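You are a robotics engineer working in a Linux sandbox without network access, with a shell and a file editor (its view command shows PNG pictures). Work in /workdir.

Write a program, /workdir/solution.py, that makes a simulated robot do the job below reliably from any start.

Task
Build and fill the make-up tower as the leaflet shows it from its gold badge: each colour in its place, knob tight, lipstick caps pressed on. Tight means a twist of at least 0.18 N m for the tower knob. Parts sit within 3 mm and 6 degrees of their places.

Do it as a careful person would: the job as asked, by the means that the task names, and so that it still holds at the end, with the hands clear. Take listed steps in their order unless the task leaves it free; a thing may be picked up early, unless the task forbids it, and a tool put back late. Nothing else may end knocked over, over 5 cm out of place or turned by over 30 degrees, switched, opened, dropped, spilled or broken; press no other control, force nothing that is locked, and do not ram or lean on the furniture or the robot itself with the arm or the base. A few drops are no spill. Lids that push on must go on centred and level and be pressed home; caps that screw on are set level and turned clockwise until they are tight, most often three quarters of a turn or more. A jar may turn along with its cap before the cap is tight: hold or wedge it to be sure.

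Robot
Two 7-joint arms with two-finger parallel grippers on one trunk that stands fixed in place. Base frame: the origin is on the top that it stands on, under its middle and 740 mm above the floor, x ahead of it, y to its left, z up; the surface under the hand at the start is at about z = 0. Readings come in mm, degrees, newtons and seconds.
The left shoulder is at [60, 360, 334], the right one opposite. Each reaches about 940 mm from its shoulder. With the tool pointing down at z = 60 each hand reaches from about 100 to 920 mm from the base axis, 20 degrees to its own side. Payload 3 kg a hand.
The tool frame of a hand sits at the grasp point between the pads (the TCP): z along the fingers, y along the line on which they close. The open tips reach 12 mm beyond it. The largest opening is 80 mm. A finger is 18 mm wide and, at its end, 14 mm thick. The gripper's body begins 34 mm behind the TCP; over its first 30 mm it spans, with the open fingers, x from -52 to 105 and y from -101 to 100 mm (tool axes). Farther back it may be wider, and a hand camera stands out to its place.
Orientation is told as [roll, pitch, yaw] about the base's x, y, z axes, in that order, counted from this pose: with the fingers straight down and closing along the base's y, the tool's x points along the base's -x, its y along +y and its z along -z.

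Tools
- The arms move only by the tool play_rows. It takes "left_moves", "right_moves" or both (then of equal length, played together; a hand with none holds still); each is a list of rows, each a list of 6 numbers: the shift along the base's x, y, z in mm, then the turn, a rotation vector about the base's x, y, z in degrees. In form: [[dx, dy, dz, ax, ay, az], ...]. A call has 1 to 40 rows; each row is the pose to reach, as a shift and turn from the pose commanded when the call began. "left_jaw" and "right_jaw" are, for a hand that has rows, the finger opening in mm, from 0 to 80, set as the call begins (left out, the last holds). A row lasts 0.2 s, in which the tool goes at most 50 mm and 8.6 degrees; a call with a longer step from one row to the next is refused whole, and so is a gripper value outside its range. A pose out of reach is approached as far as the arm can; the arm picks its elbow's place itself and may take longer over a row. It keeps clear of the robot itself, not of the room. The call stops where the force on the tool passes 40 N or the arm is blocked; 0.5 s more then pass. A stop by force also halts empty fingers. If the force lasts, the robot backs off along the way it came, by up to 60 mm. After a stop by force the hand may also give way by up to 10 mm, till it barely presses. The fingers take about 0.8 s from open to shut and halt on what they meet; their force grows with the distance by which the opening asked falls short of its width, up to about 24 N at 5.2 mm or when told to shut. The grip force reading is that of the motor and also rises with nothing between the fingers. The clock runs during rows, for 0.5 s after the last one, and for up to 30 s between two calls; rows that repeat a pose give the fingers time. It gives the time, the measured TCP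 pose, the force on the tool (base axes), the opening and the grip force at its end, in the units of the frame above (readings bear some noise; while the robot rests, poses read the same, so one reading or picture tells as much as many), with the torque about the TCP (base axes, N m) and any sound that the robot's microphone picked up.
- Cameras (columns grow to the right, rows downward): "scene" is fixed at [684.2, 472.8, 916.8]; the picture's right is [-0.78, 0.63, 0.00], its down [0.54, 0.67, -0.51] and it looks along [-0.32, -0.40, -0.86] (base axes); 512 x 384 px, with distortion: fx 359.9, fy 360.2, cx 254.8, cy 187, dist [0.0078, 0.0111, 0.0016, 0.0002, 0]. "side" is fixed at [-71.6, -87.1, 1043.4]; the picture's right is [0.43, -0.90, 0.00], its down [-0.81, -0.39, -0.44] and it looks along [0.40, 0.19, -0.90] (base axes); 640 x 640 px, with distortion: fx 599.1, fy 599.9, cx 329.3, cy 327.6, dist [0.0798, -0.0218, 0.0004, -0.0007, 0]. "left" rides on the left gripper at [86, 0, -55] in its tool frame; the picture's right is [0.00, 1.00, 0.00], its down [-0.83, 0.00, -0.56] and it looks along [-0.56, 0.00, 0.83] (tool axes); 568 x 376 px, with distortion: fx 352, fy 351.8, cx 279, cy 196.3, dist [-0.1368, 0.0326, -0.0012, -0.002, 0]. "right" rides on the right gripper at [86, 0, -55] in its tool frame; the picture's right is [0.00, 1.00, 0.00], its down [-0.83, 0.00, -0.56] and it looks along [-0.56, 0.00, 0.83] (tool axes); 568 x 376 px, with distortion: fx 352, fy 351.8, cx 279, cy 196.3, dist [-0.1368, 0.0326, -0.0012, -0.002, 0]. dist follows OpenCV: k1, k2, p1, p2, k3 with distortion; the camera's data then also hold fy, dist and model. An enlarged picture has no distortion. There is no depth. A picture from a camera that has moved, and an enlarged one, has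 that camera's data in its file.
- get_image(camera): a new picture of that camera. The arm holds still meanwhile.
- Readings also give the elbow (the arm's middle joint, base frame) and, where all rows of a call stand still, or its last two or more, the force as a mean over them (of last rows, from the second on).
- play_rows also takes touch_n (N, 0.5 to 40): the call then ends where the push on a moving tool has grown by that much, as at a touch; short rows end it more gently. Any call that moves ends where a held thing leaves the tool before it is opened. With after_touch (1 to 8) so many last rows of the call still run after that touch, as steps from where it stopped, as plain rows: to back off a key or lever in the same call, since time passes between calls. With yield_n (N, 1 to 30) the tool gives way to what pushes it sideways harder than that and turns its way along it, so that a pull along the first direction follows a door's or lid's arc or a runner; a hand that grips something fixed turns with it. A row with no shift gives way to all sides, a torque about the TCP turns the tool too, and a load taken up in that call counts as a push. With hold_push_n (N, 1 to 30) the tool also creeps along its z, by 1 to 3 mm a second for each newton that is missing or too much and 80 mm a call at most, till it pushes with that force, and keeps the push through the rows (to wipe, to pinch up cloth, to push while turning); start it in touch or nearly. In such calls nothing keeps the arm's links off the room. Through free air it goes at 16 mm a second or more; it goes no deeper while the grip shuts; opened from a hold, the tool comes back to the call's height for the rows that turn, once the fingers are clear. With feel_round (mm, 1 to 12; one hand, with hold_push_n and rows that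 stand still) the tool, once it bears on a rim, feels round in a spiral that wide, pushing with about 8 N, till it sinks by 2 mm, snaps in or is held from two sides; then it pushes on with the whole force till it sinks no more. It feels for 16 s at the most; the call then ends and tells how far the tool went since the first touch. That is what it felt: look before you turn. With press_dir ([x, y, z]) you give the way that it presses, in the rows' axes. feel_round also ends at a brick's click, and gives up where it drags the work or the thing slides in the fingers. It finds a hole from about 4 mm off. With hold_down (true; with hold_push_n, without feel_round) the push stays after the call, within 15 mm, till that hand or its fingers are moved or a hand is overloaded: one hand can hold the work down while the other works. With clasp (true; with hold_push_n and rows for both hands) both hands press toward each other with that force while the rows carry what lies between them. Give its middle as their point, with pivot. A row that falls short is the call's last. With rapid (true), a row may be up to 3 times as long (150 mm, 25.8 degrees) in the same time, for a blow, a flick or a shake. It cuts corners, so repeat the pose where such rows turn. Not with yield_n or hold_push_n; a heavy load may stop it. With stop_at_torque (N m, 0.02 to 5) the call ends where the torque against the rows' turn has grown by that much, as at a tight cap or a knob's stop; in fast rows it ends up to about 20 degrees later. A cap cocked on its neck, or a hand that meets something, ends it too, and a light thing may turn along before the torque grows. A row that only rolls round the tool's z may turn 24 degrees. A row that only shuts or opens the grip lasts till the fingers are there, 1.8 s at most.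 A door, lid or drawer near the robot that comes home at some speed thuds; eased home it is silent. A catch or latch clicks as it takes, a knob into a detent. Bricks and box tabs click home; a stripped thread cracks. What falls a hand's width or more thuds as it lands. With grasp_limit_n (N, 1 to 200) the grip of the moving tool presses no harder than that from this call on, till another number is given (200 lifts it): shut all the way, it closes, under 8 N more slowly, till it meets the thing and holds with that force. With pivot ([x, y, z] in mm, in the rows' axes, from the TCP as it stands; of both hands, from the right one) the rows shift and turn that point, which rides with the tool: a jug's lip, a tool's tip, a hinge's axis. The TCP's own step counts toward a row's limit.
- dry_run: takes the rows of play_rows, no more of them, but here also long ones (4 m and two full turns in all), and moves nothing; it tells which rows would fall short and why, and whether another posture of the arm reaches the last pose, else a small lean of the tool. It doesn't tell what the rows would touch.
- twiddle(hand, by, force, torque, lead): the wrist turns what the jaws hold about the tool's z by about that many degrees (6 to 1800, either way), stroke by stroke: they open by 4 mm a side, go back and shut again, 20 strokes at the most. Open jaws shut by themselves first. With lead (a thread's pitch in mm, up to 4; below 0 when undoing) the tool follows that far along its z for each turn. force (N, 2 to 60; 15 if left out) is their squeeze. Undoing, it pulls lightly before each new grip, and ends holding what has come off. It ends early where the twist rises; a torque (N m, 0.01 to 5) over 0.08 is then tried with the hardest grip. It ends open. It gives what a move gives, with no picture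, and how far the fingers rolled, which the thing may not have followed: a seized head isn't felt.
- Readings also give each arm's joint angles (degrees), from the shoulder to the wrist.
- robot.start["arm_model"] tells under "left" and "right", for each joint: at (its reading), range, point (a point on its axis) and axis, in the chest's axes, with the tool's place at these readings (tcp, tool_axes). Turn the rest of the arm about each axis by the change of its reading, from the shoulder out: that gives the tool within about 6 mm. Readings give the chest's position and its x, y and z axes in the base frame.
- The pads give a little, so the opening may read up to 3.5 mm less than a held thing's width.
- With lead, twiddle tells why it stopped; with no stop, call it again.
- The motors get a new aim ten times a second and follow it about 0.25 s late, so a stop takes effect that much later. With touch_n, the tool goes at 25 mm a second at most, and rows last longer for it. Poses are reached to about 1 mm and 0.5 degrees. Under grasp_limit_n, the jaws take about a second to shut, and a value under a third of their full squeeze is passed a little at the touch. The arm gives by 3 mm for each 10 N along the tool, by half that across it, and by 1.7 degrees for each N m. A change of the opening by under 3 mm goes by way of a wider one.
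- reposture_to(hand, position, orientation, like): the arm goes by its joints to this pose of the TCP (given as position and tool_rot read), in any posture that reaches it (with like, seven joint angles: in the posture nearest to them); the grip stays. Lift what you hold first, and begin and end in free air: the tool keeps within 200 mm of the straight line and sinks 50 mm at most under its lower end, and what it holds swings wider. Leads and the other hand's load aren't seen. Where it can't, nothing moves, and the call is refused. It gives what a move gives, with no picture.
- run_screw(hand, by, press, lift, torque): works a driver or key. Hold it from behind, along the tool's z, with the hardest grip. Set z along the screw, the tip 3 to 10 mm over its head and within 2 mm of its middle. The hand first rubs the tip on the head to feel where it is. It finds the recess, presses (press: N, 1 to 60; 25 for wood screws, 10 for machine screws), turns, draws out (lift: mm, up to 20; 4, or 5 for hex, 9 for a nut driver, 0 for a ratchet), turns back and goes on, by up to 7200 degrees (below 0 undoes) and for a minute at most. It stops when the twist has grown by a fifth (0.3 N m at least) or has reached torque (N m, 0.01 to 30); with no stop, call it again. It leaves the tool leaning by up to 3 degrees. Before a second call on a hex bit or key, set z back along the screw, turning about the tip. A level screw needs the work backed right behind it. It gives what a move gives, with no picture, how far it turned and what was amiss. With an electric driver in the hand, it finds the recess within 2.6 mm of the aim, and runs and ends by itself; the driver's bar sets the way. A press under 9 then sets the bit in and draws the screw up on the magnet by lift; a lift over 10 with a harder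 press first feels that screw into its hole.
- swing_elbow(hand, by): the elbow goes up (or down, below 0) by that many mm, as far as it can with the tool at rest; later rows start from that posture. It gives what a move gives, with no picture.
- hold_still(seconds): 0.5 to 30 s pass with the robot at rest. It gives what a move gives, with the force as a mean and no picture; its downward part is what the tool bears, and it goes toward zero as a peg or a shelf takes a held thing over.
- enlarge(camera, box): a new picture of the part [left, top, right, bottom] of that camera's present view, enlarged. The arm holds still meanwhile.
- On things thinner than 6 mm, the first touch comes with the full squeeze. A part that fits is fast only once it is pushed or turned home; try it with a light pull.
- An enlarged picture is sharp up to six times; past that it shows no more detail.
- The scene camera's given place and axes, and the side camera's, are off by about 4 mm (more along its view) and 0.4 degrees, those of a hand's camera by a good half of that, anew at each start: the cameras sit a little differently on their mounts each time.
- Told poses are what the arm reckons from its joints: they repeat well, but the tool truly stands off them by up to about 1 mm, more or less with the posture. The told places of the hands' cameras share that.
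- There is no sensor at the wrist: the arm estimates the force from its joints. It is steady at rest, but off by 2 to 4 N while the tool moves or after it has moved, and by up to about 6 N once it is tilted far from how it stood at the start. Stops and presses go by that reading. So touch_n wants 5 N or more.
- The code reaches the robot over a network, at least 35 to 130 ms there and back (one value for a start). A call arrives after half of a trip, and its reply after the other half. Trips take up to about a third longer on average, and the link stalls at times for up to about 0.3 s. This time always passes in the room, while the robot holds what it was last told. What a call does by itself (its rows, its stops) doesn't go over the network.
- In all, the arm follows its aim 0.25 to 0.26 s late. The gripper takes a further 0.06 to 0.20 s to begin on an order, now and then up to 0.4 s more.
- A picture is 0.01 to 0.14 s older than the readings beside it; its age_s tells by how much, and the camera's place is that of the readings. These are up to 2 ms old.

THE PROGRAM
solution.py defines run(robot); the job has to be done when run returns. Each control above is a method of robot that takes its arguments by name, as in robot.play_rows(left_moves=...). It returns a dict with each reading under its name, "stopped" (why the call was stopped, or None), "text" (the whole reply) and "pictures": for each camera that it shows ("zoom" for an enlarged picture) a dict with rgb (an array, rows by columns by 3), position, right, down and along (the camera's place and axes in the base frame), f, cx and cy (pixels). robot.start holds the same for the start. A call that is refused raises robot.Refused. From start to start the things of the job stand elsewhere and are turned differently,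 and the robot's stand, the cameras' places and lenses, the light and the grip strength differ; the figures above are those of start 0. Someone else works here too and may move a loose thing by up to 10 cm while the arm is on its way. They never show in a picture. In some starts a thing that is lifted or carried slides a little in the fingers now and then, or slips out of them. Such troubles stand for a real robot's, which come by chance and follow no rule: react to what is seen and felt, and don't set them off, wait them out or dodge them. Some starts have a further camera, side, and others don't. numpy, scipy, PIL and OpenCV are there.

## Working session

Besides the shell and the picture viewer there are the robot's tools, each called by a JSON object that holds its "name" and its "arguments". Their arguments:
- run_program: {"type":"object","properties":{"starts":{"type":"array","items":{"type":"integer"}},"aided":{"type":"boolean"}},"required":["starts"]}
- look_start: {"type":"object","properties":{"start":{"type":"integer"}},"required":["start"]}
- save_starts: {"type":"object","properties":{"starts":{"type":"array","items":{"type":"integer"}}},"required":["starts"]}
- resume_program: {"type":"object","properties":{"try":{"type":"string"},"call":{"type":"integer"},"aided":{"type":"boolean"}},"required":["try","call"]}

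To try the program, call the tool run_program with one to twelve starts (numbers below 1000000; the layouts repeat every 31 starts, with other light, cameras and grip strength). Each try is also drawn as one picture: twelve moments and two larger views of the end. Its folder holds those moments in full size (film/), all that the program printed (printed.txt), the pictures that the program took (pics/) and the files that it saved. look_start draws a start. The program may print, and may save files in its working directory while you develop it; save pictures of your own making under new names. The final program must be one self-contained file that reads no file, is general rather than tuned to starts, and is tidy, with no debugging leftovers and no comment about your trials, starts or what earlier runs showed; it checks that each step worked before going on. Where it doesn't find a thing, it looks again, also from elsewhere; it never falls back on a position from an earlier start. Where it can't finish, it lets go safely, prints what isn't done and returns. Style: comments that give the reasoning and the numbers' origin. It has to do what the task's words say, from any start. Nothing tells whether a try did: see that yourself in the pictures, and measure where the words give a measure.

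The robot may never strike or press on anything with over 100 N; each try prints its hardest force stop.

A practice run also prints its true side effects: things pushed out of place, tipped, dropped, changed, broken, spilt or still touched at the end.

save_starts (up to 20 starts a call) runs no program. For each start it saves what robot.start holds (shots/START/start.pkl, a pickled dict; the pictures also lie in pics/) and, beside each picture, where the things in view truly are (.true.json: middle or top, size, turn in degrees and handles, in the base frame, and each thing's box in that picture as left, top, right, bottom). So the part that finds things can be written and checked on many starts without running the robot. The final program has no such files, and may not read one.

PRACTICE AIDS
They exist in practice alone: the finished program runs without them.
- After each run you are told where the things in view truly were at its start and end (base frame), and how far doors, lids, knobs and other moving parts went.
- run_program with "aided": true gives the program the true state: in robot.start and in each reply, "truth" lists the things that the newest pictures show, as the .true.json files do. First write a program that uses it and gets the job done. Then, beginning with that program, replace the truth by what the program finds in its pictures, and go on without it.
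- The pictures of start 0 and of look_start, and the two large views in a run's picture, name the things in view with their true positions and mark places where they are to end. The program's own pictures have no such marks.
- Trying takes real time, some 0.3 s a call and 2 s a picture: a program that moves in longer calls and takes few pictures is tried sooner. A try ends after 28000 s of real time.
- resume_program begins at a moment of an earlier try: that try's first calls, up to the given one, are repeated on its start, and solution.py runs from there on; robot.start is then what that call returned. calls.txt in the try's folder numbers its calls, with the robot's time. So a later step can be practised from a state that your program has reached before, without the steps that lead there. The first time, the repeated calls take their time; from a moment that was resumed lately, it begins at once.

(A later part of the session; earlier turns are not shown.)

{"name": "run_program", "arguments": {"starts": [38,37,33,55,47,49,51,52,56,57,58,59], "aided": true}}

```text
start 38: the program ran to its end; ended at 1596 s after 955 calls; force stops 0; side effects: none; picture: runs/031_start38/film.png
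truly, at the start (base frame, mm): make-up tower base middle [250.0, -200.0, 45.0], turned -90.0 degrees; divider fin middle [245.0, -17.0, 32.0], turned -68.0 degrees; blue night cream pot middle [24.0, -198.0, 17.0], turned 42.0 degrees; red lipstick middle [161.0, -69.0, 32.0], turned -174.0 degrees; divider fin middle [276.0, -4.0, 32.0], turned -68.0 degrees; green clay mask pot middle [58.0, 131.0, 17.0], turned 103.0 degrees; pink lipstick middle [468.0, -449.0, 32.0], turned 67.0 degrees; divider fin middle [308.0, 8.0, 32.0], turned -68.0 degrees; yellow lip butter pot middle [411.0, 119.0, 17.0], turned -94.0 degrees; purple lipstick middle [244.0, -341.0, 32.0], turned 146.0 degrees; divider fin middle [339.0, 21.0, 32.0], turned -68.0 degrees; black eye gel pot middle [-71.0, -64.0, 17.0], turned 75.0 degrees; orange lipstick middle [345.0, -455.0, 32.0], turned 107.0 degrees; lipstick tray middle [429.0, -148.0, 11.0], turned 6.0 degrees; gold lipstick cap middle [456.0, -331.0, 19.0], turned 92.0 degrees; gold lipstick cap middle [222.0, -417.0, 19.0], turned 105.0 degrees
truly, at the end (base frame, mm): make-up tower base middle [259.0, -149.0, 45.0], turned 89.0 degrees; divider fin middle [260.0, -100.0, 42.0], turned -92.0 degrees; blue night cream pot middle [296.0, -187.0, 31.0], turned -50.0 degrees; red lipstick middle [298.0, -150.0, 108.0], turned -130.0 degrees; divider fin middle [258.0, -197.0, 42.0], turned 88.0 degrees; green clay mask pot middle [222.0, -111.0, 31.0], turned -124.0 degrees; pink lipstick middle [218.0, -149.0, 108.0], turned 66.0 degrees; divider fin middle [211.0, -148.0, 42.0], turned 180.0 degrees; yellow lip butter pot middle [221.0, -186.0, 31.0], turned 101.0 degrees; purple lipstick middle [258.0, -109.0, 108.0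], turned 55.0 degrees; divider fin middle [308.0, -150.0, 42.0], turned 0.0 degrees; black eye gel pot middle [297.0, -113.0, 31.0], turned -106.0 degrees; orange lipstick middle [257.0, -189.0, 108.0], turned 166.0 degrees; lipstick tray middle [258.0, -149.0, 81.0], turned -1.0 degrees; gold lipstick cap middle [258.0, -109.0, 129.0], turned 136.0 degrees; gold lipstick cap middle [257.0, -189.0, 129.0], turned 59.0 degrees
Stopped: it doesn't go in 1

start 37: the program ran to its end; ended at 939 s after 570 calls; force stops 0; side effects: none; picture: runs/031_start37/film.png
truly, at the start (base frame, mm): make-up tower base middle [174.0, 37.0, 45.0], turned -3.0 degrees; divider fin middle [277.0, 263.0, 32.0], turned -113.0 degrees; blue night cream pot middle [467.0, 288.0, 17.0], turned -44.0 degrees; red lipstick middle [409.0, -173.0, 32.0], turned -20.0 degrees; divider fin middle [309.0, 250.0, 32.0], turned -113.0 degrees; green clay mask pot middle [188.0, 238.0, 17.0], turned -172.0 degrees; pink lipstick middle [365.0, 146.0, 32.0], turned -125.0 degrees; divider fin middle [340.0, 237.0, 32.0], turned -113.0 degrees; yellow lip butter pot middle [493.0, 116.0, 17.0], turned -106.0 degrees; purple lipstick middle [364.0, -55.0, 32.0], turned 165.0 degrees; divider fin middle [371.0, 223.0, 32.0], turned -113.0 degrees; black eye gel pot middle [497.0, 186.0, 17.0], turned -171.0 degrees; orange lipstick middle [548.0, -88.0, 32.0], turned -41.0 degrees; lipstick tray middle [269.0, 388.0, 11.0], turned 81.0 degrees; gold lipstick cap middle [567.0, 88.0, 19.0], turned 109.0 degrees; gold lipstick cap middle [499.0, -19.0, 19.0], turned -170.0 degrees
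truly, at the end (base frame, mm): make-up tower base middle [265.0, 15.0, 45.0], turned -2.0 degrees; divider fin middle [267.0, 63.0, 42.0], turned -91.0 degrees; blue night cream pot middle [227.0, -21.0, 31.0], turned -166.0 degrees; red lipstick middle [264.0, -25.0, 108.0], turned -67.0 degrees; divider fin middle [218.0, 17.0, 42.0], turned -1.0 degrees; green clay mask pot middle [304.0, 52.0, 31.0], turned -145.0 degrees; pink lipstick middle [266.0, 55.0, 108.0], turned -81.0 degrees; divider fin middle [312.0, 14.0, 42.0], turned 179.0 degrees; yellow lip butter pot middle [229.0, 54.0, 31.0], turned 17.0 degrees; purple lipstick middle [305.0, 14.0, 108.0], turned 44.0 degrees; divider fin middle [264.0, -32.0, 42.0], turned 89.0 degrees; black eye gel pot middle [301.0, -23.0, 31.0], turned -174.0 degrees; orange lipstick middle [224.0, 16.0, 108.0], turned -44.0 degrees; lipstick tray middle [265.0, 15.0, 81.0], turned 89.0 degrees; gold lipstick cap middle [305.0, 14.0, 129.0], turned 106.0 degrees; gold lipstick cap middle [266.0, 55.0, 129.0], turned -171.0 degrees

start 33: the program ran to its end; ended at 1015 s after 610 calls; force stops 0; side effects: none; picture: runs/031_start33/film.png
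truly, at the start (base frame, mm): make-up tower base middle [243.0, 39.0, 45.0], turned 90.0 degrees; divider fin middle [154.0, 191.0, 32.0], turned -84.0 degrees; blue night cream pot middle [326.0, 300.0, 17.0], turned -146.0 degrees; red lipstick middle [470.0, -47.0, 32.0], turned 38.0 degrees; divider fin middle [187.0, 194.0, 32.0], turned -84.0 degrees; green clay mask pot middle [238.0, 351.0, 17.0], turned -21.0 degrees; pink lipstick middle [123.0, -227.0, 32.0], turned -88.0 degrees; divider fin middle [221.0, 198.0, 32.0], turned -84.0 degrees; yellow lip butter pot middle [36.0, 206.0, 17.0], turned 108.0 degrees; purple lipstick middle [366.0, -38.0, 32.0], turned -17.0 degrees; divider fin middle [255.0, 202.0, 32.0], turned -84.0 degrees; black eye gel pot middle [328.0, 196.0, 17.0], turned 159.0 degrees; orange lipstick middle [223.0, -94.0, 32.0], turned 65.0 degrees; lipstick tray middle [442.0, 58.0, 11.0], turned -88.0 degrees; gold lipstick cap middle [285.0, -226.0, 19.0], turned 111.0 degrees; gold lipstick cap middle [499.0, -288.0, 19.0], turned -84.0 degrees
truly, at the end (base frame, mm): make-up tower base middle [273.0, 38.0, 45.0], turned 137.0 degrees; divider fin middle [239.0, 1.0, 42.0], turned 46.0 degrees; blue night cream pot middle [326.0, 40.0, 31.0], turned -26.0 degrees; red lipstick middle [300.0, 67.0, 108.0], turned 39.0 degrees; divider fin middle [308.0, 5.0, 42.0], turned -43.0 degrees; green clay mask pot middle [221.0, 36.0, 31.0], turned -133.0 degrees; pink lipstick middle [245.0, 8.0, 108.0], turned -133.0 degrees; divider fin middle [238.0, 70.0, 42.0], turned -43.0 degrees; yellow lip butter pot middle [274.0, -15.0, 31.0], turned 64.0 degrees; purple lipstick middle [243.0, 65.0, 108.0], turned -136.0 degrees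; divider fin middle [306.0, 73.0, 42.0], turned -134.0 degrees; black eye gel pot middle [271.0, 90.0, 31.0], turned -126.0 degrees; orange lipstick middle [301.0, 9.0, 108.0], turned 127.0 degrees; lipstick tray middle [273.0, 37.0, 81.0], turned -133.0 degrees; gold lipstick cap middle [245.0, 8.0, 129.0], turned 111.0 degrees; gold lipstick cap middle [243.0, 65.0, 129.0], turned -84.0 degrees

start 55: the program ran to its end; ended at 1389 s after 712 calls; force stops 0; side effects: none; picture: runs/031_start55/film.png
truly, at the start (base frame, mm): make-up tower base middle [293.0, 97.0, 45.0], turned 146.0 degrees; divider fin middle [172.0, 306.0, 32.0], turned -109.0 degrees; blue night cream pot middle [514.0, 149.0, 17.0], turned -41.0 degrees; red lipstick middle [326.0, -85.0, 32.0], turned 50.0 degrees; divider fin middle [204.0, 295.0, 32.0], turned -109.0 degrees; green clay mask pot middle [226.0, 388.0, 17.0], turned 139.0 degrees; pink lipstick middle [401.0, -64.0, 32.0], turned 113.0 degrees; divider fin middle [236.0, 284.0, 32.0], turned -109.0 degrees; yellow lip butter pot middle [416.0, 426.0, 17.0], turned 105.0 degrees; purple lipstick middle [448.0, -136.0, 32.0], turned -136.0 degrees; divider fin middle [268.0, 273.0, 32.0], turned -109.0 degrees; black eye gel pot middle [513.0, 402.0, 17.0], turned 26.0 degrees; orange lipstick middle [138.0, -173.0, 32.0], turned -155.0 degrees; lipstick tray middle [491.0, 291.0, 11.0], turned -89.0 degrees; gold lipstick cap middle [270.0, -298.0, 19.0], turned 74.0 degrees; gold lipstick cap middle [482.0, -203.0, 19.0], turned 44.0 degrees
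truly, at the end (base frame, mm): make-up tower base middle [356.0, 44.0, 45.0], turned 101.0 degrees; divider fin middle [365.0, -2.0, 42.0], turned -79.0 degrees; blue night cream pot middle [514.0, 149.0, 17.0], turned -41.0 degrees; red lipstick middle [326.0, -85.0, 32.0], turned 50.0 degrees; divider fin middle [309.0, 35.0, 42.0], turned -169.0 degrees; green clay mask pot middle [226.0, 388.0, 17.0], turned 139.0 degrees; pink lipstick middle [401.0, -64.0, 32.0], turned 113.0 degrees; divider fin middle [347.0, 91.0, 42.0], turned 101.0 degrees; yellow lip butter pot middle [416.0, 426.0, 17.0], turned 105.0 degrees; purple lipstick middle [448.0, -136.0, 32.0], turned -136.0 degrees; divider fin middle [404.0, 54.0, 42.0], turned -169.0 degrees; black eye gel pot middle [389.0, 92.0, 34.0], turned 110.0 degrees; orange lipstick middle [440.0, -380.0, 32.0], turned 144.0 degrees; lipstick tray middle [491.0, 291.0, 11.0], turned -89.0 degrees; gold lipstick cap middle [270.0, -298.0, 19.0], turned 74.0 degrees; gold lipstick cap middle [482.0, -203.0, 19.0], turned 44.0 degrees
Stopped: the black pot can't be gripped 14

start 47: the program ran to its end; ended at 879 s after 542 calls; force stops 0; side effects: none; picture: runs/031_start47/film.png
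truly, at the start (base frame, mm): make-up tower base middle [375.0, -5.0, 45.0], turned -89.0 degrees; divider fin middle [203.0, 246.0, 32.0], turned -124.0 degrees; blue night cream pot middle [155.0, -2.0, 17.0], turned -144.0 degrees; red lipstick middle [385.0, -292.0, 32.0], turned -66.0 degrees; divider fin middle [232.0, 228.0, 32.0], turned -124.0 degrees; green clay mask pot middle [183.0, 113.0, 17.0], turned 83.0 degrees; pink lipstick middle [213.0, -64.0, 32.0], turned 8.0 degrees; divider fin middle [260.0, 209.0, 32.0], turned -124.0 degrees; yellow lip butter pot middle [535.0, -14.0, 17.0], turned -70.0 degrees; purple lipstick middle [101.0, -102.0, 32.0], turned 177.0 degrees; divider fin middle [288.0, 190.0, 32.0], turned -124.0 degrees; black eye gel pot middle [432.0, 176.0, 17.0], turned 71.0 degrees; orange lipstick middle [334.0, -276.0, 32.0], turned 169.0 degrees; lipstick tray middle [516.0, 294.0, 11.0], turned 30.0 degrees; gold lipstick cap middle [427.0, -250.0, 19.0], turned 109.0 degrees; gold lipstick cap middle [488.0, -202.0, 19.0], turned 14.0 degrees
truly, at the end (base frame, mm): make-up tower base middle [376.0, -5.0, 45.0], turned -90.0 degrees; divider fin middle [376.0, 42.0, 42.0], turned -90.0 degrees; blue night cream pot middle [338.0, 32.0, 31.0], turned -50.0 degrees; red lipstick middle [335.0, -6.0, 108.0], turned -66.0 degrees; divider fin middle [423.0, -5.0, 42.0], turned -180.0 degrees; green clay mask pot middle [414.0, -43.0, 31.0], turned 23.0 degrees; pink lipstick middle [415.0, -5.0, 108.0], turned 8.0 degrees; divider fin middle [376.0, -52.0, 42.0], turned -90.0 degrees; yellow lip butter pot middle [413.0, 32.0, 31.0], turned -39.0 degrees; purple lipstick middle [376.0, -45.0, 108.0], turned 132.0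 degrees; divider fin middle [328.0, -6.0, 42.0], turned -180.0 degrees; black eye gel pot middle [339.0, -43.0, 31.0], turned -48.0 degrees; orange lipstick middle [376.0, 34.0, 108.0], turned 124.0 degrees; lipstick tray middle [376.0, -6.0, 81.0], turned 0.0 degrees; gold lipstick cap middle [376.0, 34.0, 129.0], turned 108.0 degrees; gold lipstick cap middle [376.0, -45.0, 129.0], turned 15.0 degrees

start 49: the program ran to its end; ended at 760 s after 491 calls; force stops 0; side effects: none; picture: runs/031_start49/film.png
truly, at the start (base frame, mm): make-up tower base middle [383.0, -11.0, 45.0], turned -92.0 degrees; divider fin middle [313.0, 233.0, 32.0], turned -93.0 degrees; blue night cream pot middle [181.0, 53.0, 17.0], turned 53.0 degrees; red lipstick middle [456.0, -332.0, 32.0], turned -4.0 degrees; divider fin middle [347.0, 232.0, 32.0], turned -93.0 degrees; green clay mask pot middle [71.0, 103.0, 17.0], turned 35.0 degrees; pink lipstick middle [198.0, -160.0, 32.0], turned 120.0 degrees; divider fin middle [381.0, 230.0, 32.0], turned -93.0 degrees; yellow lip butter pot middle [457.0, 136.0, 17.0], turned 144.0 degrees; purple lipstick middle [403.0, -189.0, 32.0], turned 86.0 degrees; divider fin middle [415.0, 228.0, 32.0], turned -93.0 degrees; black eye gel pot middle [342.0, 318.0, 17.0], turned -159.0 degrees; orange lipstick middle [436.0, -235.0, 32.0], turned 42.0 degrees; lipstick tray middle [585.0, 245.0, 11.0], turned 34.0 degrees; gold lipstick cap middle [188.0, -74.0, 19.0], turned 75.0 degrees; gold lipstick cap middle [391.0, -284.0, 19.0], turned 134.0 degrees
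truly, at the end (base frame, mm): make-up tower base middle [383.0, -10.0, 45.0], turned -91.0 degrees; divider fin middle [382.0, -58.0, 42.0], turned -92.0 degrees; blue night cream pot middle [347.0, 28.0, 31.0], turned 124.0 degrees; red lipstick middle [342.0, -9.0, 108.0], turned -7.0 degrees; divider fin middle [384.0, 39.0, 42.0], turned -91.0 degrees; green clay mask pot middle [418.0, -49.0, 31.0], turned -12.0 degrees; pink lipstick middle [422.0, -10.0, 108.0], turned -122.0 degrees; divider fin middle [431.0, -11.0, 42.0], turned 179.0 degrees; yellow lip butter pot middle [421.0, 26.0, 31.0], turned 157.0 degrees; purple lipstick middle [381.0, -49.0, 108.0], turned 144.0 degrees; divider fin middle [334.0, -9.0, 42.0], turned 179.0 degrees; black eye gel pot middle [344.0, -47.0, 31.0], turned 75.0 degrees; orange lipstick middle [382.0, 30.0, 108.0], turned 100.0 degrees; lipstick tray middle [382.0, -10.0, 81.0], turned -2.0 degrees; gold lipstick cap middle [422.0, -10.0, 129.0], turned 74.0 degrees; gold lipstick cap middle [382.0, 30.0, 129.0], turned 132.0 degrees

start 51: the program ran to its end; ended at 879 s after 447 calls; force stops 0; side effects: none; picture: runs/031_start51/film.png
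truly, at the start (base frame, mm): make-up tower base middle [311.0, 67.0, 45.0], turned -87.0 degrees; divider fin middle [255.0, 221.0, 32.0], turned -89.0 degrees; blue night cream pot middle [240.0, 324.0, 17.0], turned 116.0 degrees; red lipstick middle [268.0, -183.0, 32.0], turned 5.0 degrees; divider fin middle [289.0, 222.0, 32.0], turned -89.0 degrees; green clay mask pot middle [325.0, 325.0, 17.0], turned -158.0 degrees; pink lipstick middle [290.0, -55.0, 32.0], turned 112.0 degrees; divider fin middle [323.0, 222.0, 32.0], turned -89.0 degrees; yellow lip butter pot middle [114.0, 180.0, 17.0], turned 82.0 degrees; purple lipstick middle [380.0, -118.0, 32.0], turned -145.0 degrees; divider fin middle [357.0, 223.0, 32.0], turned -89.0 degrees; black eye gel pot middle [185.0, 482.0, 17.0], turned 148.0 degrees; orange lipstick middle [102.0, -128.0, 32.0], turned 10.0 degrees; lipstick tray middle [493.0, 385.0, 11.0], turned 119.0 degrees; gold lipstick cap middle [429.0, 235.0, 19.0], turned 151.0 degrees; gold lipstick cap middle [426.0, -233.0, 19.0], turned -74.0 degrees
truly, at the end (base frame, mm): make-up tower base middle [360.0, 47.0, 45.0], turned 3.0 degrees; divider fin middle [407.0, 49.0, 42.0], turned 2.0 degrees; blue night cream pot middle [240.0, 324.0, 17.0], turned 116.0 degrees; red lipstick middle [268.0, -183.0, 32.0], turned 5.0 degrees; divider fin middle [362.0, -1.0, 42.0], turned -88.0 degrees; green clay mask pot middle [325.0, 325.0, 17.0], turned -158.0 degrees; pink lipstick middle [290.0, -55.0, 32.0], turned 112.0 degrees; divider fin middle [357.0, 94.0, 42.0], turned -88.0 degrees; yellow lip butter pot middle [541.0, -341.0, 17.0], turned -8.0 degrees; purple lipstick middle [380.0, -118.0, 32.0], turned -145.0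 degrees; divider fin middle [312.0, 45.0, 42.0], turned 3.0 degrees; black eye gel pot middle [185.0, 482.0, 17.0], turned 148.0 degrees; orange lipstick middle [102.0, -128.0, 32.0], turned 10.0 degrees; lipstick tray middle [493.0, 385.0, 11.0], turned 119.0 degrees; gold lipstick cap middle [429.0, 235.0, 19.0], turned 151.0 degrees; gold lipstick cap middle [426.0, -233.0, 19.0], turned -74.0 degrees
Stopped: the black pot can't be gripped 14

start 52: the program ran to its end; ended at 865 s after 526 calls; force stops 0; side effects: none; picture: runs/031_start52/film.png
truly, at the start (base frame, mm): make-up tower base middle [352.0, -81.0, 45.0], turned -90.0 degrees; divider fin middle [278.0, 90.0, 32.0], turned -95.0 degrees; blue night cream pot middle [155.0, 33.0, 17.0], turned 170.0 degrees; red lipstick middle [375.0, -430.0, 32.0], turned -126.0 degrees; divider fin middle [312.0, 87.0, 32.0], turned -95.0 degrees; green clay mask pot middle [432.0, 352.0, 17.0], turned 146.0 degrees; pink lipstick middle [373.0, -200.0, 32.0], turned 22.0 degrees; divider fin middle [346.0, 83.0, 32.0], turned -95.0 degrees; yellow lip butter pot middle [208.0, 258.0, 17.0], turned -179.0 degrees; purple lipstick middle [523.0, -372.0, 32.0], turned -14.0 degrees; divider fin middle [379.0, 80.0, 32.0], turned -95.0 degrees; black eye gel pot middle [133.0, 169.0, 17.0], turned -96.0 degrees; orange lipstick middle [433.0, -227.0, 32.0], turned -12.0 degrees; lipstick tray middle [490.0, 166.0, 11.0], turned 62.0 degrees; gold lipstick cap middle [214.0, -89.0, 19.0], turned 175.0 degrees; gold lipstick cap middle [348.0, -252.0, 19.0], turned -95.0 degrees
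truly, at the end (base frame, mm): make-up tower base middle [352.0, -80.0, 45.0], turned -90.0 degrees; divider fin middle [352.0, -32.0, 42.0], turned -91.0 degrees; blue night cream pot middle [314.0, -43.0, 31.0], turned -116.0 degrees; red lipstick middle [312.0, -80.0, 108.0], turned -126.0 degrees; divider fin middle [400.0, -80.0, 42.0], turned -180.0 degrees; green clay mask pot middle [390.0, -118.0, 31.0], turned 101.0 degrees; pink lipstick middle [391.0, -81.0, 108.0], turned -114.0 degrees; divider fin middle [352.0, -130.0, 42.0], turned -91.0 degrees; yellow lip butter pot middle [389.0, -43.0, 31.0], turned -118.0 degrees; purple lipstick middle [352.0, -121.0, 108.0], turned -60.0 degrees; divider fin middle [305.0, -80.0, 42.0], turned 0.0 degrees; black eye gel pot middle [315.0, -118.0, 31.0], turned -172.0 degrees; orange lipstick middle [352.0, -40.0, 108.0], turned 32.0 degrees; lipstick tray middle [352.0, -80.0, 81.0], turned 90.0 degrees; gold lipstick cap middle [352.0, -121.0, 129.0], turned 155.0 degrees; gold lipstick cap middle [391.0, -81.0, 129.0], turned -22.0 degrees

start 56: the program ran to its end; ended at 2002 s after 873 calls; force stops 0; side effects: tower knob is still touched; picture: runs/031_start56/film.png
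truly, at the start (base frame, mm): make-up tower base middle [255.0, 99.0, 45.0], turned -148.0 degrees; divider fin middle [233.0, 305.0, 32.0], turned -84.0 degrees; red lipstick middle [484.0, -20.0, 32.0], turned 52.0 degrees; divider fin middle [267.0, 309.0, 32.0], turned -84.0 degrees; green clay mask pot middle [466.0, 431.0, 17.0], turned 127.0 degrees; pink lipstick middle [519.0, -155.0, 32.0], turned -16.0 degrees; divider fin middle [301.0, 313.0, 32.0], turned -84.0 degrees; yellow lip butter pot middle [338.0, 512.0, 17.0], turned 57.0 degrees; purple lipstick middle [163.0, -103.0, 32.0], turned -123.0 degrees; divider fin middle [335.0, 316.0, 32.0], turned -84.0 degrees; black eye gel pot middle [242.0, 429.0, 17.0], turned 172.0 degrees; orange lipstick middle [477.0, 59.0, 32.0], turned 25.0 degrees; lipstick tray middle [504.0, 252.0, 11.0], turned 87.0 degrees; gold lipstick cap middle [103.0, -116.0, 19.0], turned 157.0 degrees; gold lipstick cap middle [137.0, -225.0, 19.0], turned -34.0 degrees; gold lipstick cap middle [404.0, 52.0, 19.0], turned 165.0 degrees
truly, at the end (base frame, mm): make-up tower base middle [285.0, 81.0, 45.0], turned -148.0 degrees; divider fin middle [325.0, 105.0, 42.0], turned 32.0 degrees; red lipstick middle [484.0, -20.0, 32.0], turned 52.0 degrees; divider fin middle [310.0, 40.0, 42.0], turned -59.0 degrees; green clay mask pot middle [273.0, 28.0, 31.0], turned 7.0 degrees; pink lipstick middle [519.0, -155.0, 32.0], turned -16.0 degrees; divider fin middle [260.0, 122.0, 42.0], turned -59.0 degrees; yellow lip butter pot middle [337.0, 68.0, 31.0], turned 14.0 degrees; purple lipstick middle [163.0, -103.0, 32.0], turned -123.0 degrees; divider fin middle [244.0, 55.0, 42.0], turned 32.0 degrees; black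 eye gel pot middle [234.0, 93.0, 31.0], turned -147.0 degrees; orange lipstick middle [477.0, 59.0, 32.0], turned 25.0 degrees; lipstick tray middle [285.0, 81.0, 81.0], turned 122.0 degrees; gold lipstick cap middle [103.0, -116.0, 19.0], turned 157.0 degrees; gold lipstick cap middle [137.0, -225.0, 19.0], turned -34.0 degrees; gold lipstick cap middle [421.0, 54.0, 10.0], turned 99.0 degrees
RuntimeError: time limit

start 57: the program ran to its end; ended at 862 s after 525 calls; force stops 0; side effects: none; picture: runs/031_start57/film.png
truly, at the start (base frame, mm): make-up tower base middle [466.0, -14.0, 45.0], turned 70.0 degrees; divider fin middle [308.0, 193.0, 32.0], turned -58.0 degrees; blue night cream pot middle [176.0, 154.0, 17.0], turned 70.0 degrees; red lipstick middle [409.0, -265.0, 32.0], turned 132.0 degrees; divider fin middle [337.0, 211.0, 32.0], turned -58.0 degrees; green clay mask pot middle [92.0, 191.0, 17.0], turned -55.0 degrees; pink lipstick middle [325.0, -19.0, 32.0], turned -161.0 degrees; divider fin middle [365.0, 230.0, 32.0], turned -58.0 degrees; yellow lip butter pot middle [367.0, 373.0, 17.0], turned -6.0 degrees; purple lipstick middle [99.0, -184.0, 32.0], turned -111.0 degrees; divider fin middle [394.0, 248.0, 32.0], turned -58.0 degrees; black eye gel pot middle [254.0, 331.0, 17.0], turned -94.0 degrees; orange lipstick middle [329.0, -164.0, 32.0], turned -52.0 degrees; lipstick tray middle [526.0, 214.0, 11.0], turned 178.0 degrees; gold lipstick cap middle [170.0, -178.0, 19.0], turned 132.0 degrees; gold lipstick cap middle [463.0, -199.0, 19.0], turned 169.0 degrees
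truly, at the end (base frame, mm): make-up tower base middle [465.0, -13.0, 45.0], turned 71.0 degrees; divider fin middle [481.0, 33.0, 42.0], turned -109.0 degrees; blue night cream pot middle [489.0, -60.0, 31.0], turned 4.0 degrees; red lipstick middle [503.0, -24.0, 108.0], turned 128.0 degrees; divider fin middle [510.0, -28.0, 42.0], turned 161.0 degrees; green clay mask pot middle [441.0, 35.0, 31.0], turned 119.0 degrees; pink lipstick middle [426.0, 1.0, 108.0], turned -165.0 degrees; divider fin middle [420.0, 2.0, 42.0], turned 161.0 degrees; yellow lip butter pot middle [417.0, -36.0, 31.0], turned -161.0 degrees; purple lipstick middle [477.0, 26.0, 108.0], turned 51.0 degrees; divider fin middle [449.0, -58.0, 42.0], turned -109.0 degrees; black eye gel pot middle [513.0, 11.0, 31.0], turned -23.0 degrees; orange lipstick middle [452.0, -50.0, 108.0], turned -26.0 degrees; lipstick tray middle [465.0, -12.0, 81.0], turned 161.0 degrees; gold lipstick cap middle [426.0, 1.0, 129.0], turned -128.0 degrees; gold lipstick cap middle [477.0, 26.0, 129.0], turned 163.0 degrees

start 58: the program ran to its end; ended at 863 s after 521 calls; force stops 0; side effects: none; picture: runs/031_start58/film.png
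truly, at the start (base frame, mm): make-up tower base middle [345.0, 39.0, 45.0], turned -179.0 degrees; divider fin middle [193.0, 203.0, 32.0], turned -84.0 degrees; blue night cream pot middle [228.0, 303.0, 17.0], turned 66.0 degrees; red lipstick middle [381.0, -125.0, 32.0], turned -137.0 degrees; divider fin middle [227.0, 206.0, 32.0], turned -84.0 degrees; green clay mask pot middle [278.0, 503.0, 17.0], turned 65.0 degrees; pink lipstick middle [133.0, -88.0, 32.0], turned -11.0 degrees; divider fin middle [261.0, 210.0, 32.0], turned -84.0 degrees; yellow lip butter pot middle [401.0, 448.0, 17.0], turned 107.0 degrees; purple lipstick middle [472.0, 30.0, 32.0], turned 174.0 degrees; divider fin middle [295.0, 213.0, 32.0], turned -84.0 degrees; black eye gel pot middle [328.0, 362.0, 17.0], turned 51.0 degrees; orange lipstick middle [338.0, -321.0, 32.0], turned -175.0 degrees; lipstick tray middle [532.0, 195.0, 11.0], turned 177.0 degrees; gold lipstick cap middle [279.0, -320.0, 19.0], turned 143.0 degrees; gold lipstick cap middle [395.0, -195.0, 19.0], turned -131.0 degrees
truly, at the end (base frame, mm): make-up tower base middle [346.0, 38.0, 45.0], turned -180.0 degrees; divider fin middle [394.0, 39.0, 42.0], turned 0.0 degrees; blue night cream pot middle [384.0, 76.0, 31.0], turned 141.0 degrees; red lipstick middle [345.0, 77.0, 108.0], turned -77.0 degrees; divider fin middle [346.0, -9.0, 42.0], turned -90.0 degrees; green clay mask pot middle [309.0, 1.0, 31.0], turned -100.0 degrees; pink lipstick middle [346.0, -3.0, 108.0], turned -41.0 degrees; divider fin middle [297.0, 38.0, 42.0], turned -180.0 degrees; yellow lip butter pot middle [383.0, 0.0, 31.0], turned 47.0 degrees; purple lipstick middle [305.0, 38.0, 108.0], turned -141.0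 degrees; divider fin middle [346.0, 86.0, 42.0], turned -90.0 degrees; black eye gel pot middle [308.0, 76.0, 31.0], turned -54.0 degrees; orange lipstick middle [386.0, 39.0, 108.0], turned -175.0 degrees; lipstick tray middle [346.0, 38.0, 81.0], turned -179.0 degrees; gold lipstick cap middle [345.0, 77.0, 129.0], turned 83.0 degrees; gold lipstick cap middle [346.0, -3.0, 129.0], turned -132.0 degrees

start 59: the program ran to its end; ended at 915 s after 544 calls; force stops 0; side effects: none; picture: runs/031_start59/film.png
truly, at the start (base frame, mm): make-up tower base middle [195.0, -106.0, 45.0], turned -34.0 degrees; divider fin middle [271.0, 105.0, 32.0], turned -87.0 degrees; blue night cream pot middle [373.0, 223.0, 17.0], turned -161.0 degrees; red lipstick middle [347.0, -46.0, 32.0], turned 168.0 degrees; divider fin middle [305.0, 107.0, 32.0], turned -87.0 degrees; green clay mask pot middle [284.0, 376.0, 17.0], turned -172.0 degrees; pink lipstick middle [470.0, -218.0, 32.0], turned -13.0 degrees; divider fin middle [339.0, 109.0, 32.0], turned -87.0 degrees; yellow lip butter pot middle [108.0, 148.0, 17.0], turned -142.0 degrees; purple lipstick middle [173.0, -306.0, 32.0], turned -99.0 degrees; divider fin middle [373.0, 111.0, 32.0], turned -87.0 degrees; black eye gel pot middle [210.0, 164.0, 17.0], turned -24.0 degrees; orange lipstick middle [458.0, -317.0, 32.0], turned -113.0 degrees; lipstick tray middle [503.0, 121.0, 11.0], turned 111.0 degrees; gold lipstick cap middle [556.0, -76.0, 19.0], turned 6.0 degrees; gold lipstick cap middle [369.0, -134.0, 19.0], turned -69.0 degrees
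truly, at the end (base frame, mm): make-up tower base middle [225.0, -55.0, 45.0], turned 58.0 degrees; divider fin middle [200.0, -96.0, 42.0], turned -122.0 degrees; blue night cream pot middle [238.0, -106.0, 31.0], turned 136.0 degrees; red lipstick middle [260.0, -76.0, 108.0], turned -44.0 degrees; divider fin middle [183.0, -30.0, 42.0], turned -32.0 degrees; green clay mask pot middle [213.0, -3.0, 31.0], turned 35.0 degrees; pink lipstick middle [190.0, -34.0, 108.0], turned -30.0 degrees; divider fin middle [251.0, -14.0, 42.0], turned -122.0 degrees; yellow lip butter pot middle [174.0, -67.0, 31.0], turned 66.0 degrees; purple lipstick middle [246.0, -21.0, 108.0], turned -130.0 degrees; divider fin middle [266.0, -80.0, 42.0], turned -31.0 degrees; black eye gel pot middle [276.0, -43.0, 31.0], turned -26.0 degrees; orange lipstick middle [204.0, -89.0, 108.0], turned 81.0 degrees; lipstick tray middle [225.0, -55.0, 81.0], turned 59.0 degrees; gold lipstick cap middle [190.0, -34.0, 129.0], turned 4.0 degrees; gold lipstick cap middle [204.0, -89.0, 129.0], turned -73.0 degrees
```

```bash
cd /workdir; f(){ grep -v " tower \| locate base\| locate tray\|torques\| turned\|released 0\.[0-9]*$" runs/031_start$1/notes.txt | cut -c1-210; }; echo == 55; f 55 | sed -n '/DONE 4/,$p' | head -75
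```

```text
== 55
390 DONE 4
390 plan directly black left <513.3 400.7 0.0|0.4> 22.0 1.15 3.4 53.2 [0.00 0.00 1.00]
392 UNTWIST right [-41.1 -45.6 17.6 122.4 12.8 101.3 -26.1] [-9.1 -42.1 -0.20 122.9 -0.20 98.9 -9.3] None
396 locate black [0.88 0.92 -0.40 0.00 0.00 0.03] 0.78
398 locate black [-0.20 0.28 -0.63 0.00 0.00 0.03] 0.76
400 grasp None 38.1 [0.24 -0.32 0.65 0.08 0.29 -0.17] [1.50 -0.10 3.7]
403 DROPPED black <385.6 89.3 74.5|55.7 s0.2> stopped in row 21 (left hand): the held thing left the tool; the commanded pose is now the measured one thud
403 TROUBLE Lost("the black pot isn't where it was")
414 black [[0.51 <110.3 273.0 0.0|0.0>] [0.38 <407.2 390.2 0.0|0.1>] [0.36 <296.3 242.2 0.0|-0.0>]]
414 plan directly black left <110.3 273.0 0.0|0.0> 60.0 2.78 2.92 53.2 [0.43 -0.75 0.50]
416 UNTWIST right [15.8 -44.1 -14.3 122.5 -10.2 100.5 3.4] [-8.9 -41.9 -0.30 122.7 -0.30 99.1 -9.4] None
418 TROUBLE OutOfReach('the left hand has no way there')
418 plan directly black left <110.3 273.0 0.0|0.0> 60.0 2.81 2.92 53.2 [0.61 -0.61 0.50]
420 TROUBLE OutOfReach('the left hand has no way there')
420 plan directly black left <110.3 273.0 0.0|0.0> 60.0 3.2 2.92 53.2 [0.22 -0.84 0.50]
422 TROUBLE OutOfReach('the left hand has no way there')
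422 plan directly black left <110.3 273.0 0.0|0.0> 60.0 3.5 2.92 53.2 [0.75 -0.43 0.50]
424 TROUBLE OutOfReach('the left hand has no way there')
424 plan directly black left <110.3 273.0 0.0|0.0> 45.0 10.0 3.1 53.2 [0.61 -0.35 0.71]
426 TROUBLE OutOfReach('the left hand has no way there')
426 plan directly black left <110.3 273.0 0.0|0.0> 45.0 10.1 3.1 53.2 [0.00 -0.71 0.71]
428 TROUBLE OutOfReach('the left hand has no way there')
428 TROUBLE Lost("the black pot can't be gripped")
438 black [[0.53 <62.9 -232.8 0.0|0.0>] [0.34 <-143.2 -44.1 19.2|-144.4 s90.0>] [0.33 <-143.2 -160.4 0.0|-0.0>]]
438 plan directly black right <62.9 -232.8 0.0|0.0> 45.0 4.4 2.93 53.2 [0.35 0.61 0.71]
440 UNTWIST left [-103.8 -73.2 33.0 117.1 39.7 125.8 -67.4] [-9.0 -42.0 -0.30 122.8 -0.20 99.2 -9.3] None
442 TROUBLE OutOfReach('the right hand has no way there')
442 plan directly black right <62.9 -232.8 0.0|0.0> 45.0 11.0 2.93 47.2 [-0.50 0.50 0.71]
443 TROUBLE OutOfReach('the right hand has no way there')
443 plan by_clearing black right <137.2 -175.7 0.0|0.3> 45.0 1.82 0.92 34 [0.35 0.61 0.71]
446 locate orange [0.64 1.73 0.11 0.00 0.00 -0.01] 0.69
448 locate orange [-0.17 0.20 0.33 0.00 0.00 -0.01] 0.79
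450 grasp None 19.2 [-0.30 -0.34 -0.17 -0.21 0.04 -0.11] [-1.40 -0.60 1.40]
455 aside [-0.24 -0.00 -0.42 0.02 0.04 -0.07]
459 plan directly black right <62.9 -232.8 0.0|0.0> 60.0 2.43 2.74 53.2 [0.43 0.75 0.50]
463 locate black [-7.1 -5.2 0.02 0.00 0.00 -0.00] 0.09
463 TROUBLE Lost("the black pot isn't where it was")
476 black [[0.66 <286.4 226.0 0.0|0.1>] [0.54 <66.4 246.8 0.0|-0.1>] [0.41 <-198.3 5.4 19.2|79.3 s90.0>]]
476 plan directly black right <286.4 226.0 0.0|0.1> 22.0 1.04 3.1 53.2 [0.00 0.00 1.00]
481 locate black [3.00 10.8 0.03 0.00 0.00 -0.00] 0.16
481 TROUBLE Lost("the black pot isn't where it was")
491 black [[0.43 <516.1 238.5 19.2|-92.8 s90.0>] [0.34 <66.1 19.2 0.0|0.0>] [0.33 <407.1 391.6 0.0|0.3>]]
522 black [[0.31 <301.5 261.3 0.0|0.0>] [0.29 <-40.9 -556.7 0.0|0.1>] [0.26 <-33.9 474.4 19.2|13.5 s90.0>]]
548 black [[0.54 <73.8 256.4 0.0|-0.0>] [0.42 <291.6 251.0 0.0|0.0>] [0.39 <722.5 83.5 0.0|0.0>]]
548 plan directly black left <73.8 256.4 0.0|-0.0> 60.0 2.80 2.92 53.2 [0.43 -0.75 0.50]
551 TROUBLE OutOfReach('the left hand has no way there')
551 plan directly black left <73.8 256.4 0.0|-0.0> 60.0 3.8 2.92 53.2 [0.61 -0.61 0.50]
553 TROUBLE OutOfReach('the left hand has no way there')
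553 plan directly black right <73.8 256.4 0.0|-0.0> 60.0 5.0 2.74 53.2 [0.61 -0.61 0.50]
555 TROUBLE OutOfReach('the right hand has no way there')
555 plan directly black left <73.8 256.4 0.0|-0.0> 45.0 6.9 3.1 53.2 [0.35 -0.61 0.71]
557 TROUBLE OutOfReach('the left hand has no way there')
557 plan directly black left <73.8 256.4 0.0|-0.0> 45.0 8.1 3.1 53.2 [0.50 -0.50 0.71]
559 TROUBLE OutOfReach('the left hand has no way there')
559 plan directly black right <73.8 256.4 0.0|-0.0> 60.0 8.3 2.74 53.2 [0.43 -0.75 0.50]
561 TROUBLE OutOfReach('the right hand has no way there')
561 TROUBLE Lost("the black pot can't be gripped")
575 black [[0.50 <-53.9 485.9 19.2|-91.7 s90.0>] [0.43 <-107.2 -43.6 19.2|98.6 s90.0>] [0.39 <138.0 -319.0 0.0|-0.0>]]
575 plan by_a_spot black left <-53.9 485.9 19.2|-91.7 s90.0> 90.0 3.9 1.87 47 [0.02 0.50 0.87]
582 locate black [-7.6 -8.5 0.05 0.00 0.00 -1.85] 0.35
582 TROUBLE Lost("the black pot isn't where it was")
593 black [[0.57 <333.2 753.2 0.0|-0.0>] [0.57 <331.9 752.9 0.0|-0.0>] [0.33 <-162.1 176.7 0.0|-0.0>]]
593 plan directly black left <333.2 753.2 0.0|-0.0> 30.0 1.25 3.0 53.2 [0.00 0.00 1.00]
597 locate black [4.0 -11.7 0.01 0.00 0.00 -0.00] 0.10
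597 TROUBLE Lost("the black pot isn't where it was")
607 black [[0.32 <767.1 780.8 19.2|-12.3 s90.0>] [0.19 <373.3 758.5 0.0|0.1>] [0.12 <200.0 760.2 19.2|-91.4 s90.0>]]
638 black [[0.31 <-44.8 -558.5 0.0|0.1>] [0.28 <-26.7 -83.9 19.2|148.2 s90.0>] [0.25 <717.5 18.2 0.0|0.0>]]
664 black [[0.52 <72.6 444.2 0.0|0.1>] [0.42 <72.0 253.0 0.0|-0.0>] [0.41 <292.3 248.8 0.0|0.1>]]
664 TROUBLE Lost("the black pot can't be gripped")
670 UNTWIST left [-30.6 -43.3 12.1 122.5 8.3 100.1 -20.3] [-9.2 -41.9 -0.10 122.6 -0.20 99.3 -9.3] None
678 black [[0.33 <219.7 57.3 19.2|-75.5 s90.0>] [0.32 <628.3 816.1 0.0|0.0>] [0.30 <25.7 -159.2 0.0|0.3>]]
710 black [[0.58 <677.2 36.2 19.2|4.9 s90.0>] [0.31 <303.8 271.9 0.0|-0.0>] [0.29 <-26.6 -86.4 19.2|132.1 s90.0>]]
710 TROUBLE Lost("the black pot can't be gripped")
710 STOPPED the black pot can't be gripped
712 UNTWIST right [11.3 -43.3 -11.8 122.4 -8.4 100.2 1.10] [-8.9 -41.8 -0.20 122.7 -0.40 99.3 -9.2] None
```

```bash
cd /workdir && f(){ grep -v " tower \| locate base\| locate tray\|torques\| turned\|released 0\.[0-9]*$" runs/031_start$1/notes.txt | cut -c1-210; }; echo == 51; f 51 | head -20;  f 51 | sed -n '/DONE 4/,$p' | head -60
```

```text
== 51
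26 width -1 596.0 0.49 744.0 0.11
26 width 1 764.0 3.6 772.0 0.43
26 base <560.0 72.0 0.0|-2.0> [[0.59 <307.1 66.5 0.0|3.4>] [0.09 <519.0 376.9 0.0|-0.1>] [0.05 <-30.3 -169.3 0.0|0.1>]]
26 tray [[0.63 <488.9 384.4 0.0|28.9>] [0.04 <-33.1 -650.2 0.0|24.1>] [0.03 <-77.8 -75.3 0.0|88.0>]]
26 fin rack [[0.70 <302.0 221.1 0.0|90.9>] [0.02 <245.3 -184.8 0.0|90.0>] [0.02 <294.7 709.0 0.0|-0.7>]]
26 wooden rack [[0.91 <208.0 -191.0 0.0|89.9>] [0.51 <21.4 723.5 0.0|179.3>] [0.20 <-132.3 2.1 0.0|91.1>]]
26 yellow [[0.91 <110.7 179.6 0.0|-0.4>] [0.14 <98.4 69.9 0.0|0.1>] [0.09 <431.4 -226.7 0.0|-0.0>]]
26 green [[0.86 <321.9 324.0 0.0|0.9>]]
26 blue [[0.93 <235.8 323.8 0.0|1.3>] [0.00 <-194.8 -125.0 0.0|-0.0>] [0.00 <-137.0 97.0 0.0|0.0>]]
26 red [[0.61 <264.3 -182.8 0.0|0.4>] [0.60 <264.2 -182.7 0.0|0.3>] [0.25 <287.0 -55.4 0.0|0.2>]]
26 orange [[0.52 <97.9 -129.5 0.0|0.4>] [0.07 <230.3 707.6 0.0|-0.0>] [0.01 <576.8 664.8 0.0|-0.0>]]
26 pink [[0.63 <286.9 -55.2 0.0|0.1>] [0.08 <376.3 -119.6 0.0|0.5>] [0.00 <179.5 473.2 0.0|-0.1>]]
26 purple [[0.26 <376.6 -119.6 0.0|0.3>]]
26 knob [[0.79 <101.6 79.4 0.0|1.1>] [0.33 <419.2 -235.4 0.0|0.2>] [0.32 <428.4 235.5 0.0|0.3>]]
26 cap [[0.88 <422.1 -233.2 0.0|0.7>] [0.88 <425.5 233.6 0.0|0.6>] [0.87 <437.9 -170.7 0.0|0.6>] [0.81 <97.6 -171.8 0.0|0.7>] [0.10 <161.9 708.1 0.0|0.1>] [0.08 <356.2 707.3 0.0|-0.0>]]
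26 black [[0.89 <181.3 483.4 0.0|0.4>] [0.25 <623.9 264.7 0.0|-0.0>] [0.19 <552.1 -602.0 0.0|-0.0>]]
34 badge <308.5 68.0 0.0|3.0> [0.30 0.00 0.97 0.00] 0.45
34 plan directly fin right <285.0 220.8 4.0|90.9> 0.00 3.5 1.09 11 [0.00 0.00 1.00]
38 locate fin [2.14 0.81 -0.08 0.00 0.00 -0.30] 0.82
40 locate fin [0.27 0.52 -0.81 0.00 0.00 -0.00] 0.81
110 DONE 4
110 plan directly black left <181.3 483.4 0.0|0.4> 30.0 5.5 3.0 53.2 [0.48 0.13 0.87]
115 locate black [3.6 -1.25 -0.06 0.00 0.00 0.00] 0.46
115 TROUBLE Lost("the black pot isn't where it was")
125 black [[0.67 <184.7 483.3 0.0|0.8>] [0.44 <127.5 214.3 0.0|-0.0>] [0.42 <30.2 70.8 19.2|-127.8 s90.0>]]
125 plan directly black left <184.7 483.3 0.0|0.8> 30.0 5.1 3.0 53.2 [0.12 0.48 0.87]
130 locate black [0.56 -1.41 -0.15 0.00 0.00 0.01] 0.46
130 TROUBLE Lost("the black pot isn't where it was")
140 black [[0.51 <184.8 483.4 0.0|0.9>] [0.49 <538.0 289.0 0.0|-0.0>] [0.43 <32.1 80.9 19.2|-123.3 s90.0>]]
140 plan directly black left <184.8 483.4 0.0|0.9> 30.0 5.1 3.0 53.2 [0.12 0.49 0.87]
145 locate black [0.33 -1.16 -0.20 0.00 0.00 0.02] 0.45
145 TROUBLE Lost("the black pot isn't where it was")
155 black [[0.45 <130.0 214.6 0.0|0.0>] [0.44 <32.0 80.9 19.2|-121.5 s90.0>] [0.37 <184.6 483.4 0.0|0.9>]]
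186 black [[0.74 <660.5 246.2 19.2|178.6 s90.0>] [0.42 <181.3 483.2 0.0|0.4>] [0.34 <399.2 211.6 19.2|-94.5 s90.0>]]
186 TROUBLE Lost("the black pot can't be gripped")
188 UNTWIST right [13.8 -43.5 -13.2 122.3 -9.2 100.5 2.40] [-8.9 -42.0 -0.20 122.9 -0.30 99.0 -9.3] None
197 black [[0.46 <782.1 686.5 19.2|-106.7 s90.0>] [0.43 <719.6 244.5 19.2|-177.9 s90.0>] [0.34 <775.8 536.2 0.0|-0.1>]]
214 UNTWIST left [23.2 -45.5 -18.2 122.2 -13.1 101.7 7.6] [-9.2 -42.1 -0.30 122.8 0.00 99.1 -9.5] None
229 black [[0.64 <642.2 246.7 19.2|178.0 s90.0>] [0.43 <632.5 264.3 33.0|0.0 s180.0>] [0.41 <181.4 483.3 0.0|0.5>]]
229 TROUBLE Lost("the black pot can't be gripped")
239 black [[0.56 <889.5 437.1 0.0|-0.1>] [0.36 <723.8 244.7 19.2|-179.8 s90.0>] [0.35 <897.6 507.3 0.0|0.1>]]
239 TROUBLE Lost("the black pot can't be gripped")
239 black []
270 black [[0.59 <235.7 143.6 19.2|43.5 s90.0>] [0.52 <643.3 246.4 19.2|-179.9 s90.0>] [0.45 <633.0 264.5 33.0|0.0 s180.0>]]
270 plan by_a_spot black right <235.7 143.6 19.2|43.5 s90.0> 90.0 4.0 1.01 53.2 [0.00 0.00 1.00]
273 locate black [0.09 0.09 0.00 0.00 -0.00 1.43] 0.09
273 TROUBLE Lost("the black pot isn't where it was")
283 black [[0.43 <185.1 479.0 0.0|0.4>] [0.41 <165.9 506.3 19.2|37.7 s90.0>] [0.37 <457.5 320.7 0.0|-0.2>]]
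315 black [[0.54 <648.6 246.2 19.2|-178.7 s90.0>] [0.41 <181.4 483.2 0.0|0.4>] [0.34 <401.9 214.6 19.2|-87.5 s90.0>]]
315 TROUBLE Lost("the black pot can't be gripped")
323 UNTWIST right [11.8 -43.6 -12.2 122.6 -8.3 100.0 1.40] [-8.8 -41.9 -0.40 122.7 -0.10 99.2 -9.3] None
326 black [[0.39 <282.2 -147.8 0.0|0.0>] [0.38 <725.8 246.0 19.2|-180.0 s90.0>] [0.31 <758.3 265.2 0.0|-0.0>]]
357 black [[0.41 <181.4 483.1 0.0|0.4>] [0.36 <647.3 246.4 19.2|-179.6 s90.0>] [0.34 <403.4 214.7 19.2|-74.7 s90.0>]]
386 black [[0.68 <70.6 256.9 0.0|-0.0>] [0.39 <72.7 -444.9 0.0|0.0>] [0.38 <65.3 -254.6 0.0|-0.1>]]
386 plan by_clearing black right <110.7 179.6 0.0|-0.4> 15.0 2.52 0.96 53.2 [0.00 0.00 1.00]
389 locate yellow [2.49 -0.26 0.22 0.00 0.00 -0.01] 0.87
391 locate yellow [-0.24 -0.08 0.32 0.00 0.00 -0.01] 0.81
393 grasp None 37.7 [0.21 -0.12 0.62 -0.00 -0.10 -0.06] [-0.20 -1.50 -1.40]
398 aside [0.64 0.30 0.29 -0.16 0.00 -0.13]
402 TOWER right 12.5 8.0 <309.2 67.4 0.0|-177.1> <359.2 47.4 0.0|-87.1> 0.00
410 grasp None 36.6 [0.24 -0.22 0.30 -0.09 0.35 0.25] [1.10 -0.30 0.60]
414 moved None <359.3 47.4 -0.0|-87.2>
415 plan directly black left <70.6 256.9 0.0|-0.0> 60.0 2.82 2.90 53.2 [0.43 -0.75 0.50]
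418 UNTWIST right [-56.7 -49.8 24.8 121.7 19.5 104.5 -34.9] [-9.1 -41.9 -0.10 122.7 -0.10 99.2 -9.3] None
420 TROUBLE OutOfReach('the left hand has no way there')
420 plan directly black left <70.6 256.9 0.0|-0.0> 60.0 4.7 2.90 53.2 [0.61 -0.61 0.50]
422 TROUBLE OutOfReach('the left hand has no way there')
422 plan directly black left <70.6 256.9 0.0|-0.0> 45.0 7.2 2.89 53.2 [0.35 -0.61 0.71]
424 TROUBLE OutOfReach('the left hand has no way there')
424 plan directly black left <70.6 256.9 0.0|-0.0> 45.0 8.0 2.89 53.2 [0.18 -0.68 0.71]
426 TROUBLE OutOfReach('the left hand has no way there')
426 plan directly black left <70.6 256.9 0.0|-0.0> 45.0 9.0 2.89 53.2 [0.50 -0.50 0.71]
428 TROUBLE OutOfReach('the left hand has no way there')
428 plan directly black right <70.6 256.9 0.0|-0.0> 60.0 8.3 3.1 53.2 [0.43 -0.75 0.50]
430 TROUBLE OutOfReach('the right hand has no way there')
430 TROUBLE Lost("the black pot can't be gripped")
444 black [[0.75 <222.1 -350.9 19.2|-111.7 s90.0>] [0.35 <-79.9 -27.1 0.0|0.0>] [0.34 <133.5 -284.5 0.0|-0.1>]]
444 plan by_a_spot black right <222.1 -350.9 19.2|-111.7 s90.0> 90.0 4.2 1.26 47 [0.26 0.66 0.71]
446 UNTWIST left [-109.0 -76.6 32.0 116.8 41.8 128.9 -71.3] [-9.2 -42.0 -0.10 122.8 -0.10 99.0 -9.0] None
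447 TROUBLE OutOfReach('the right hand has no way there')
```

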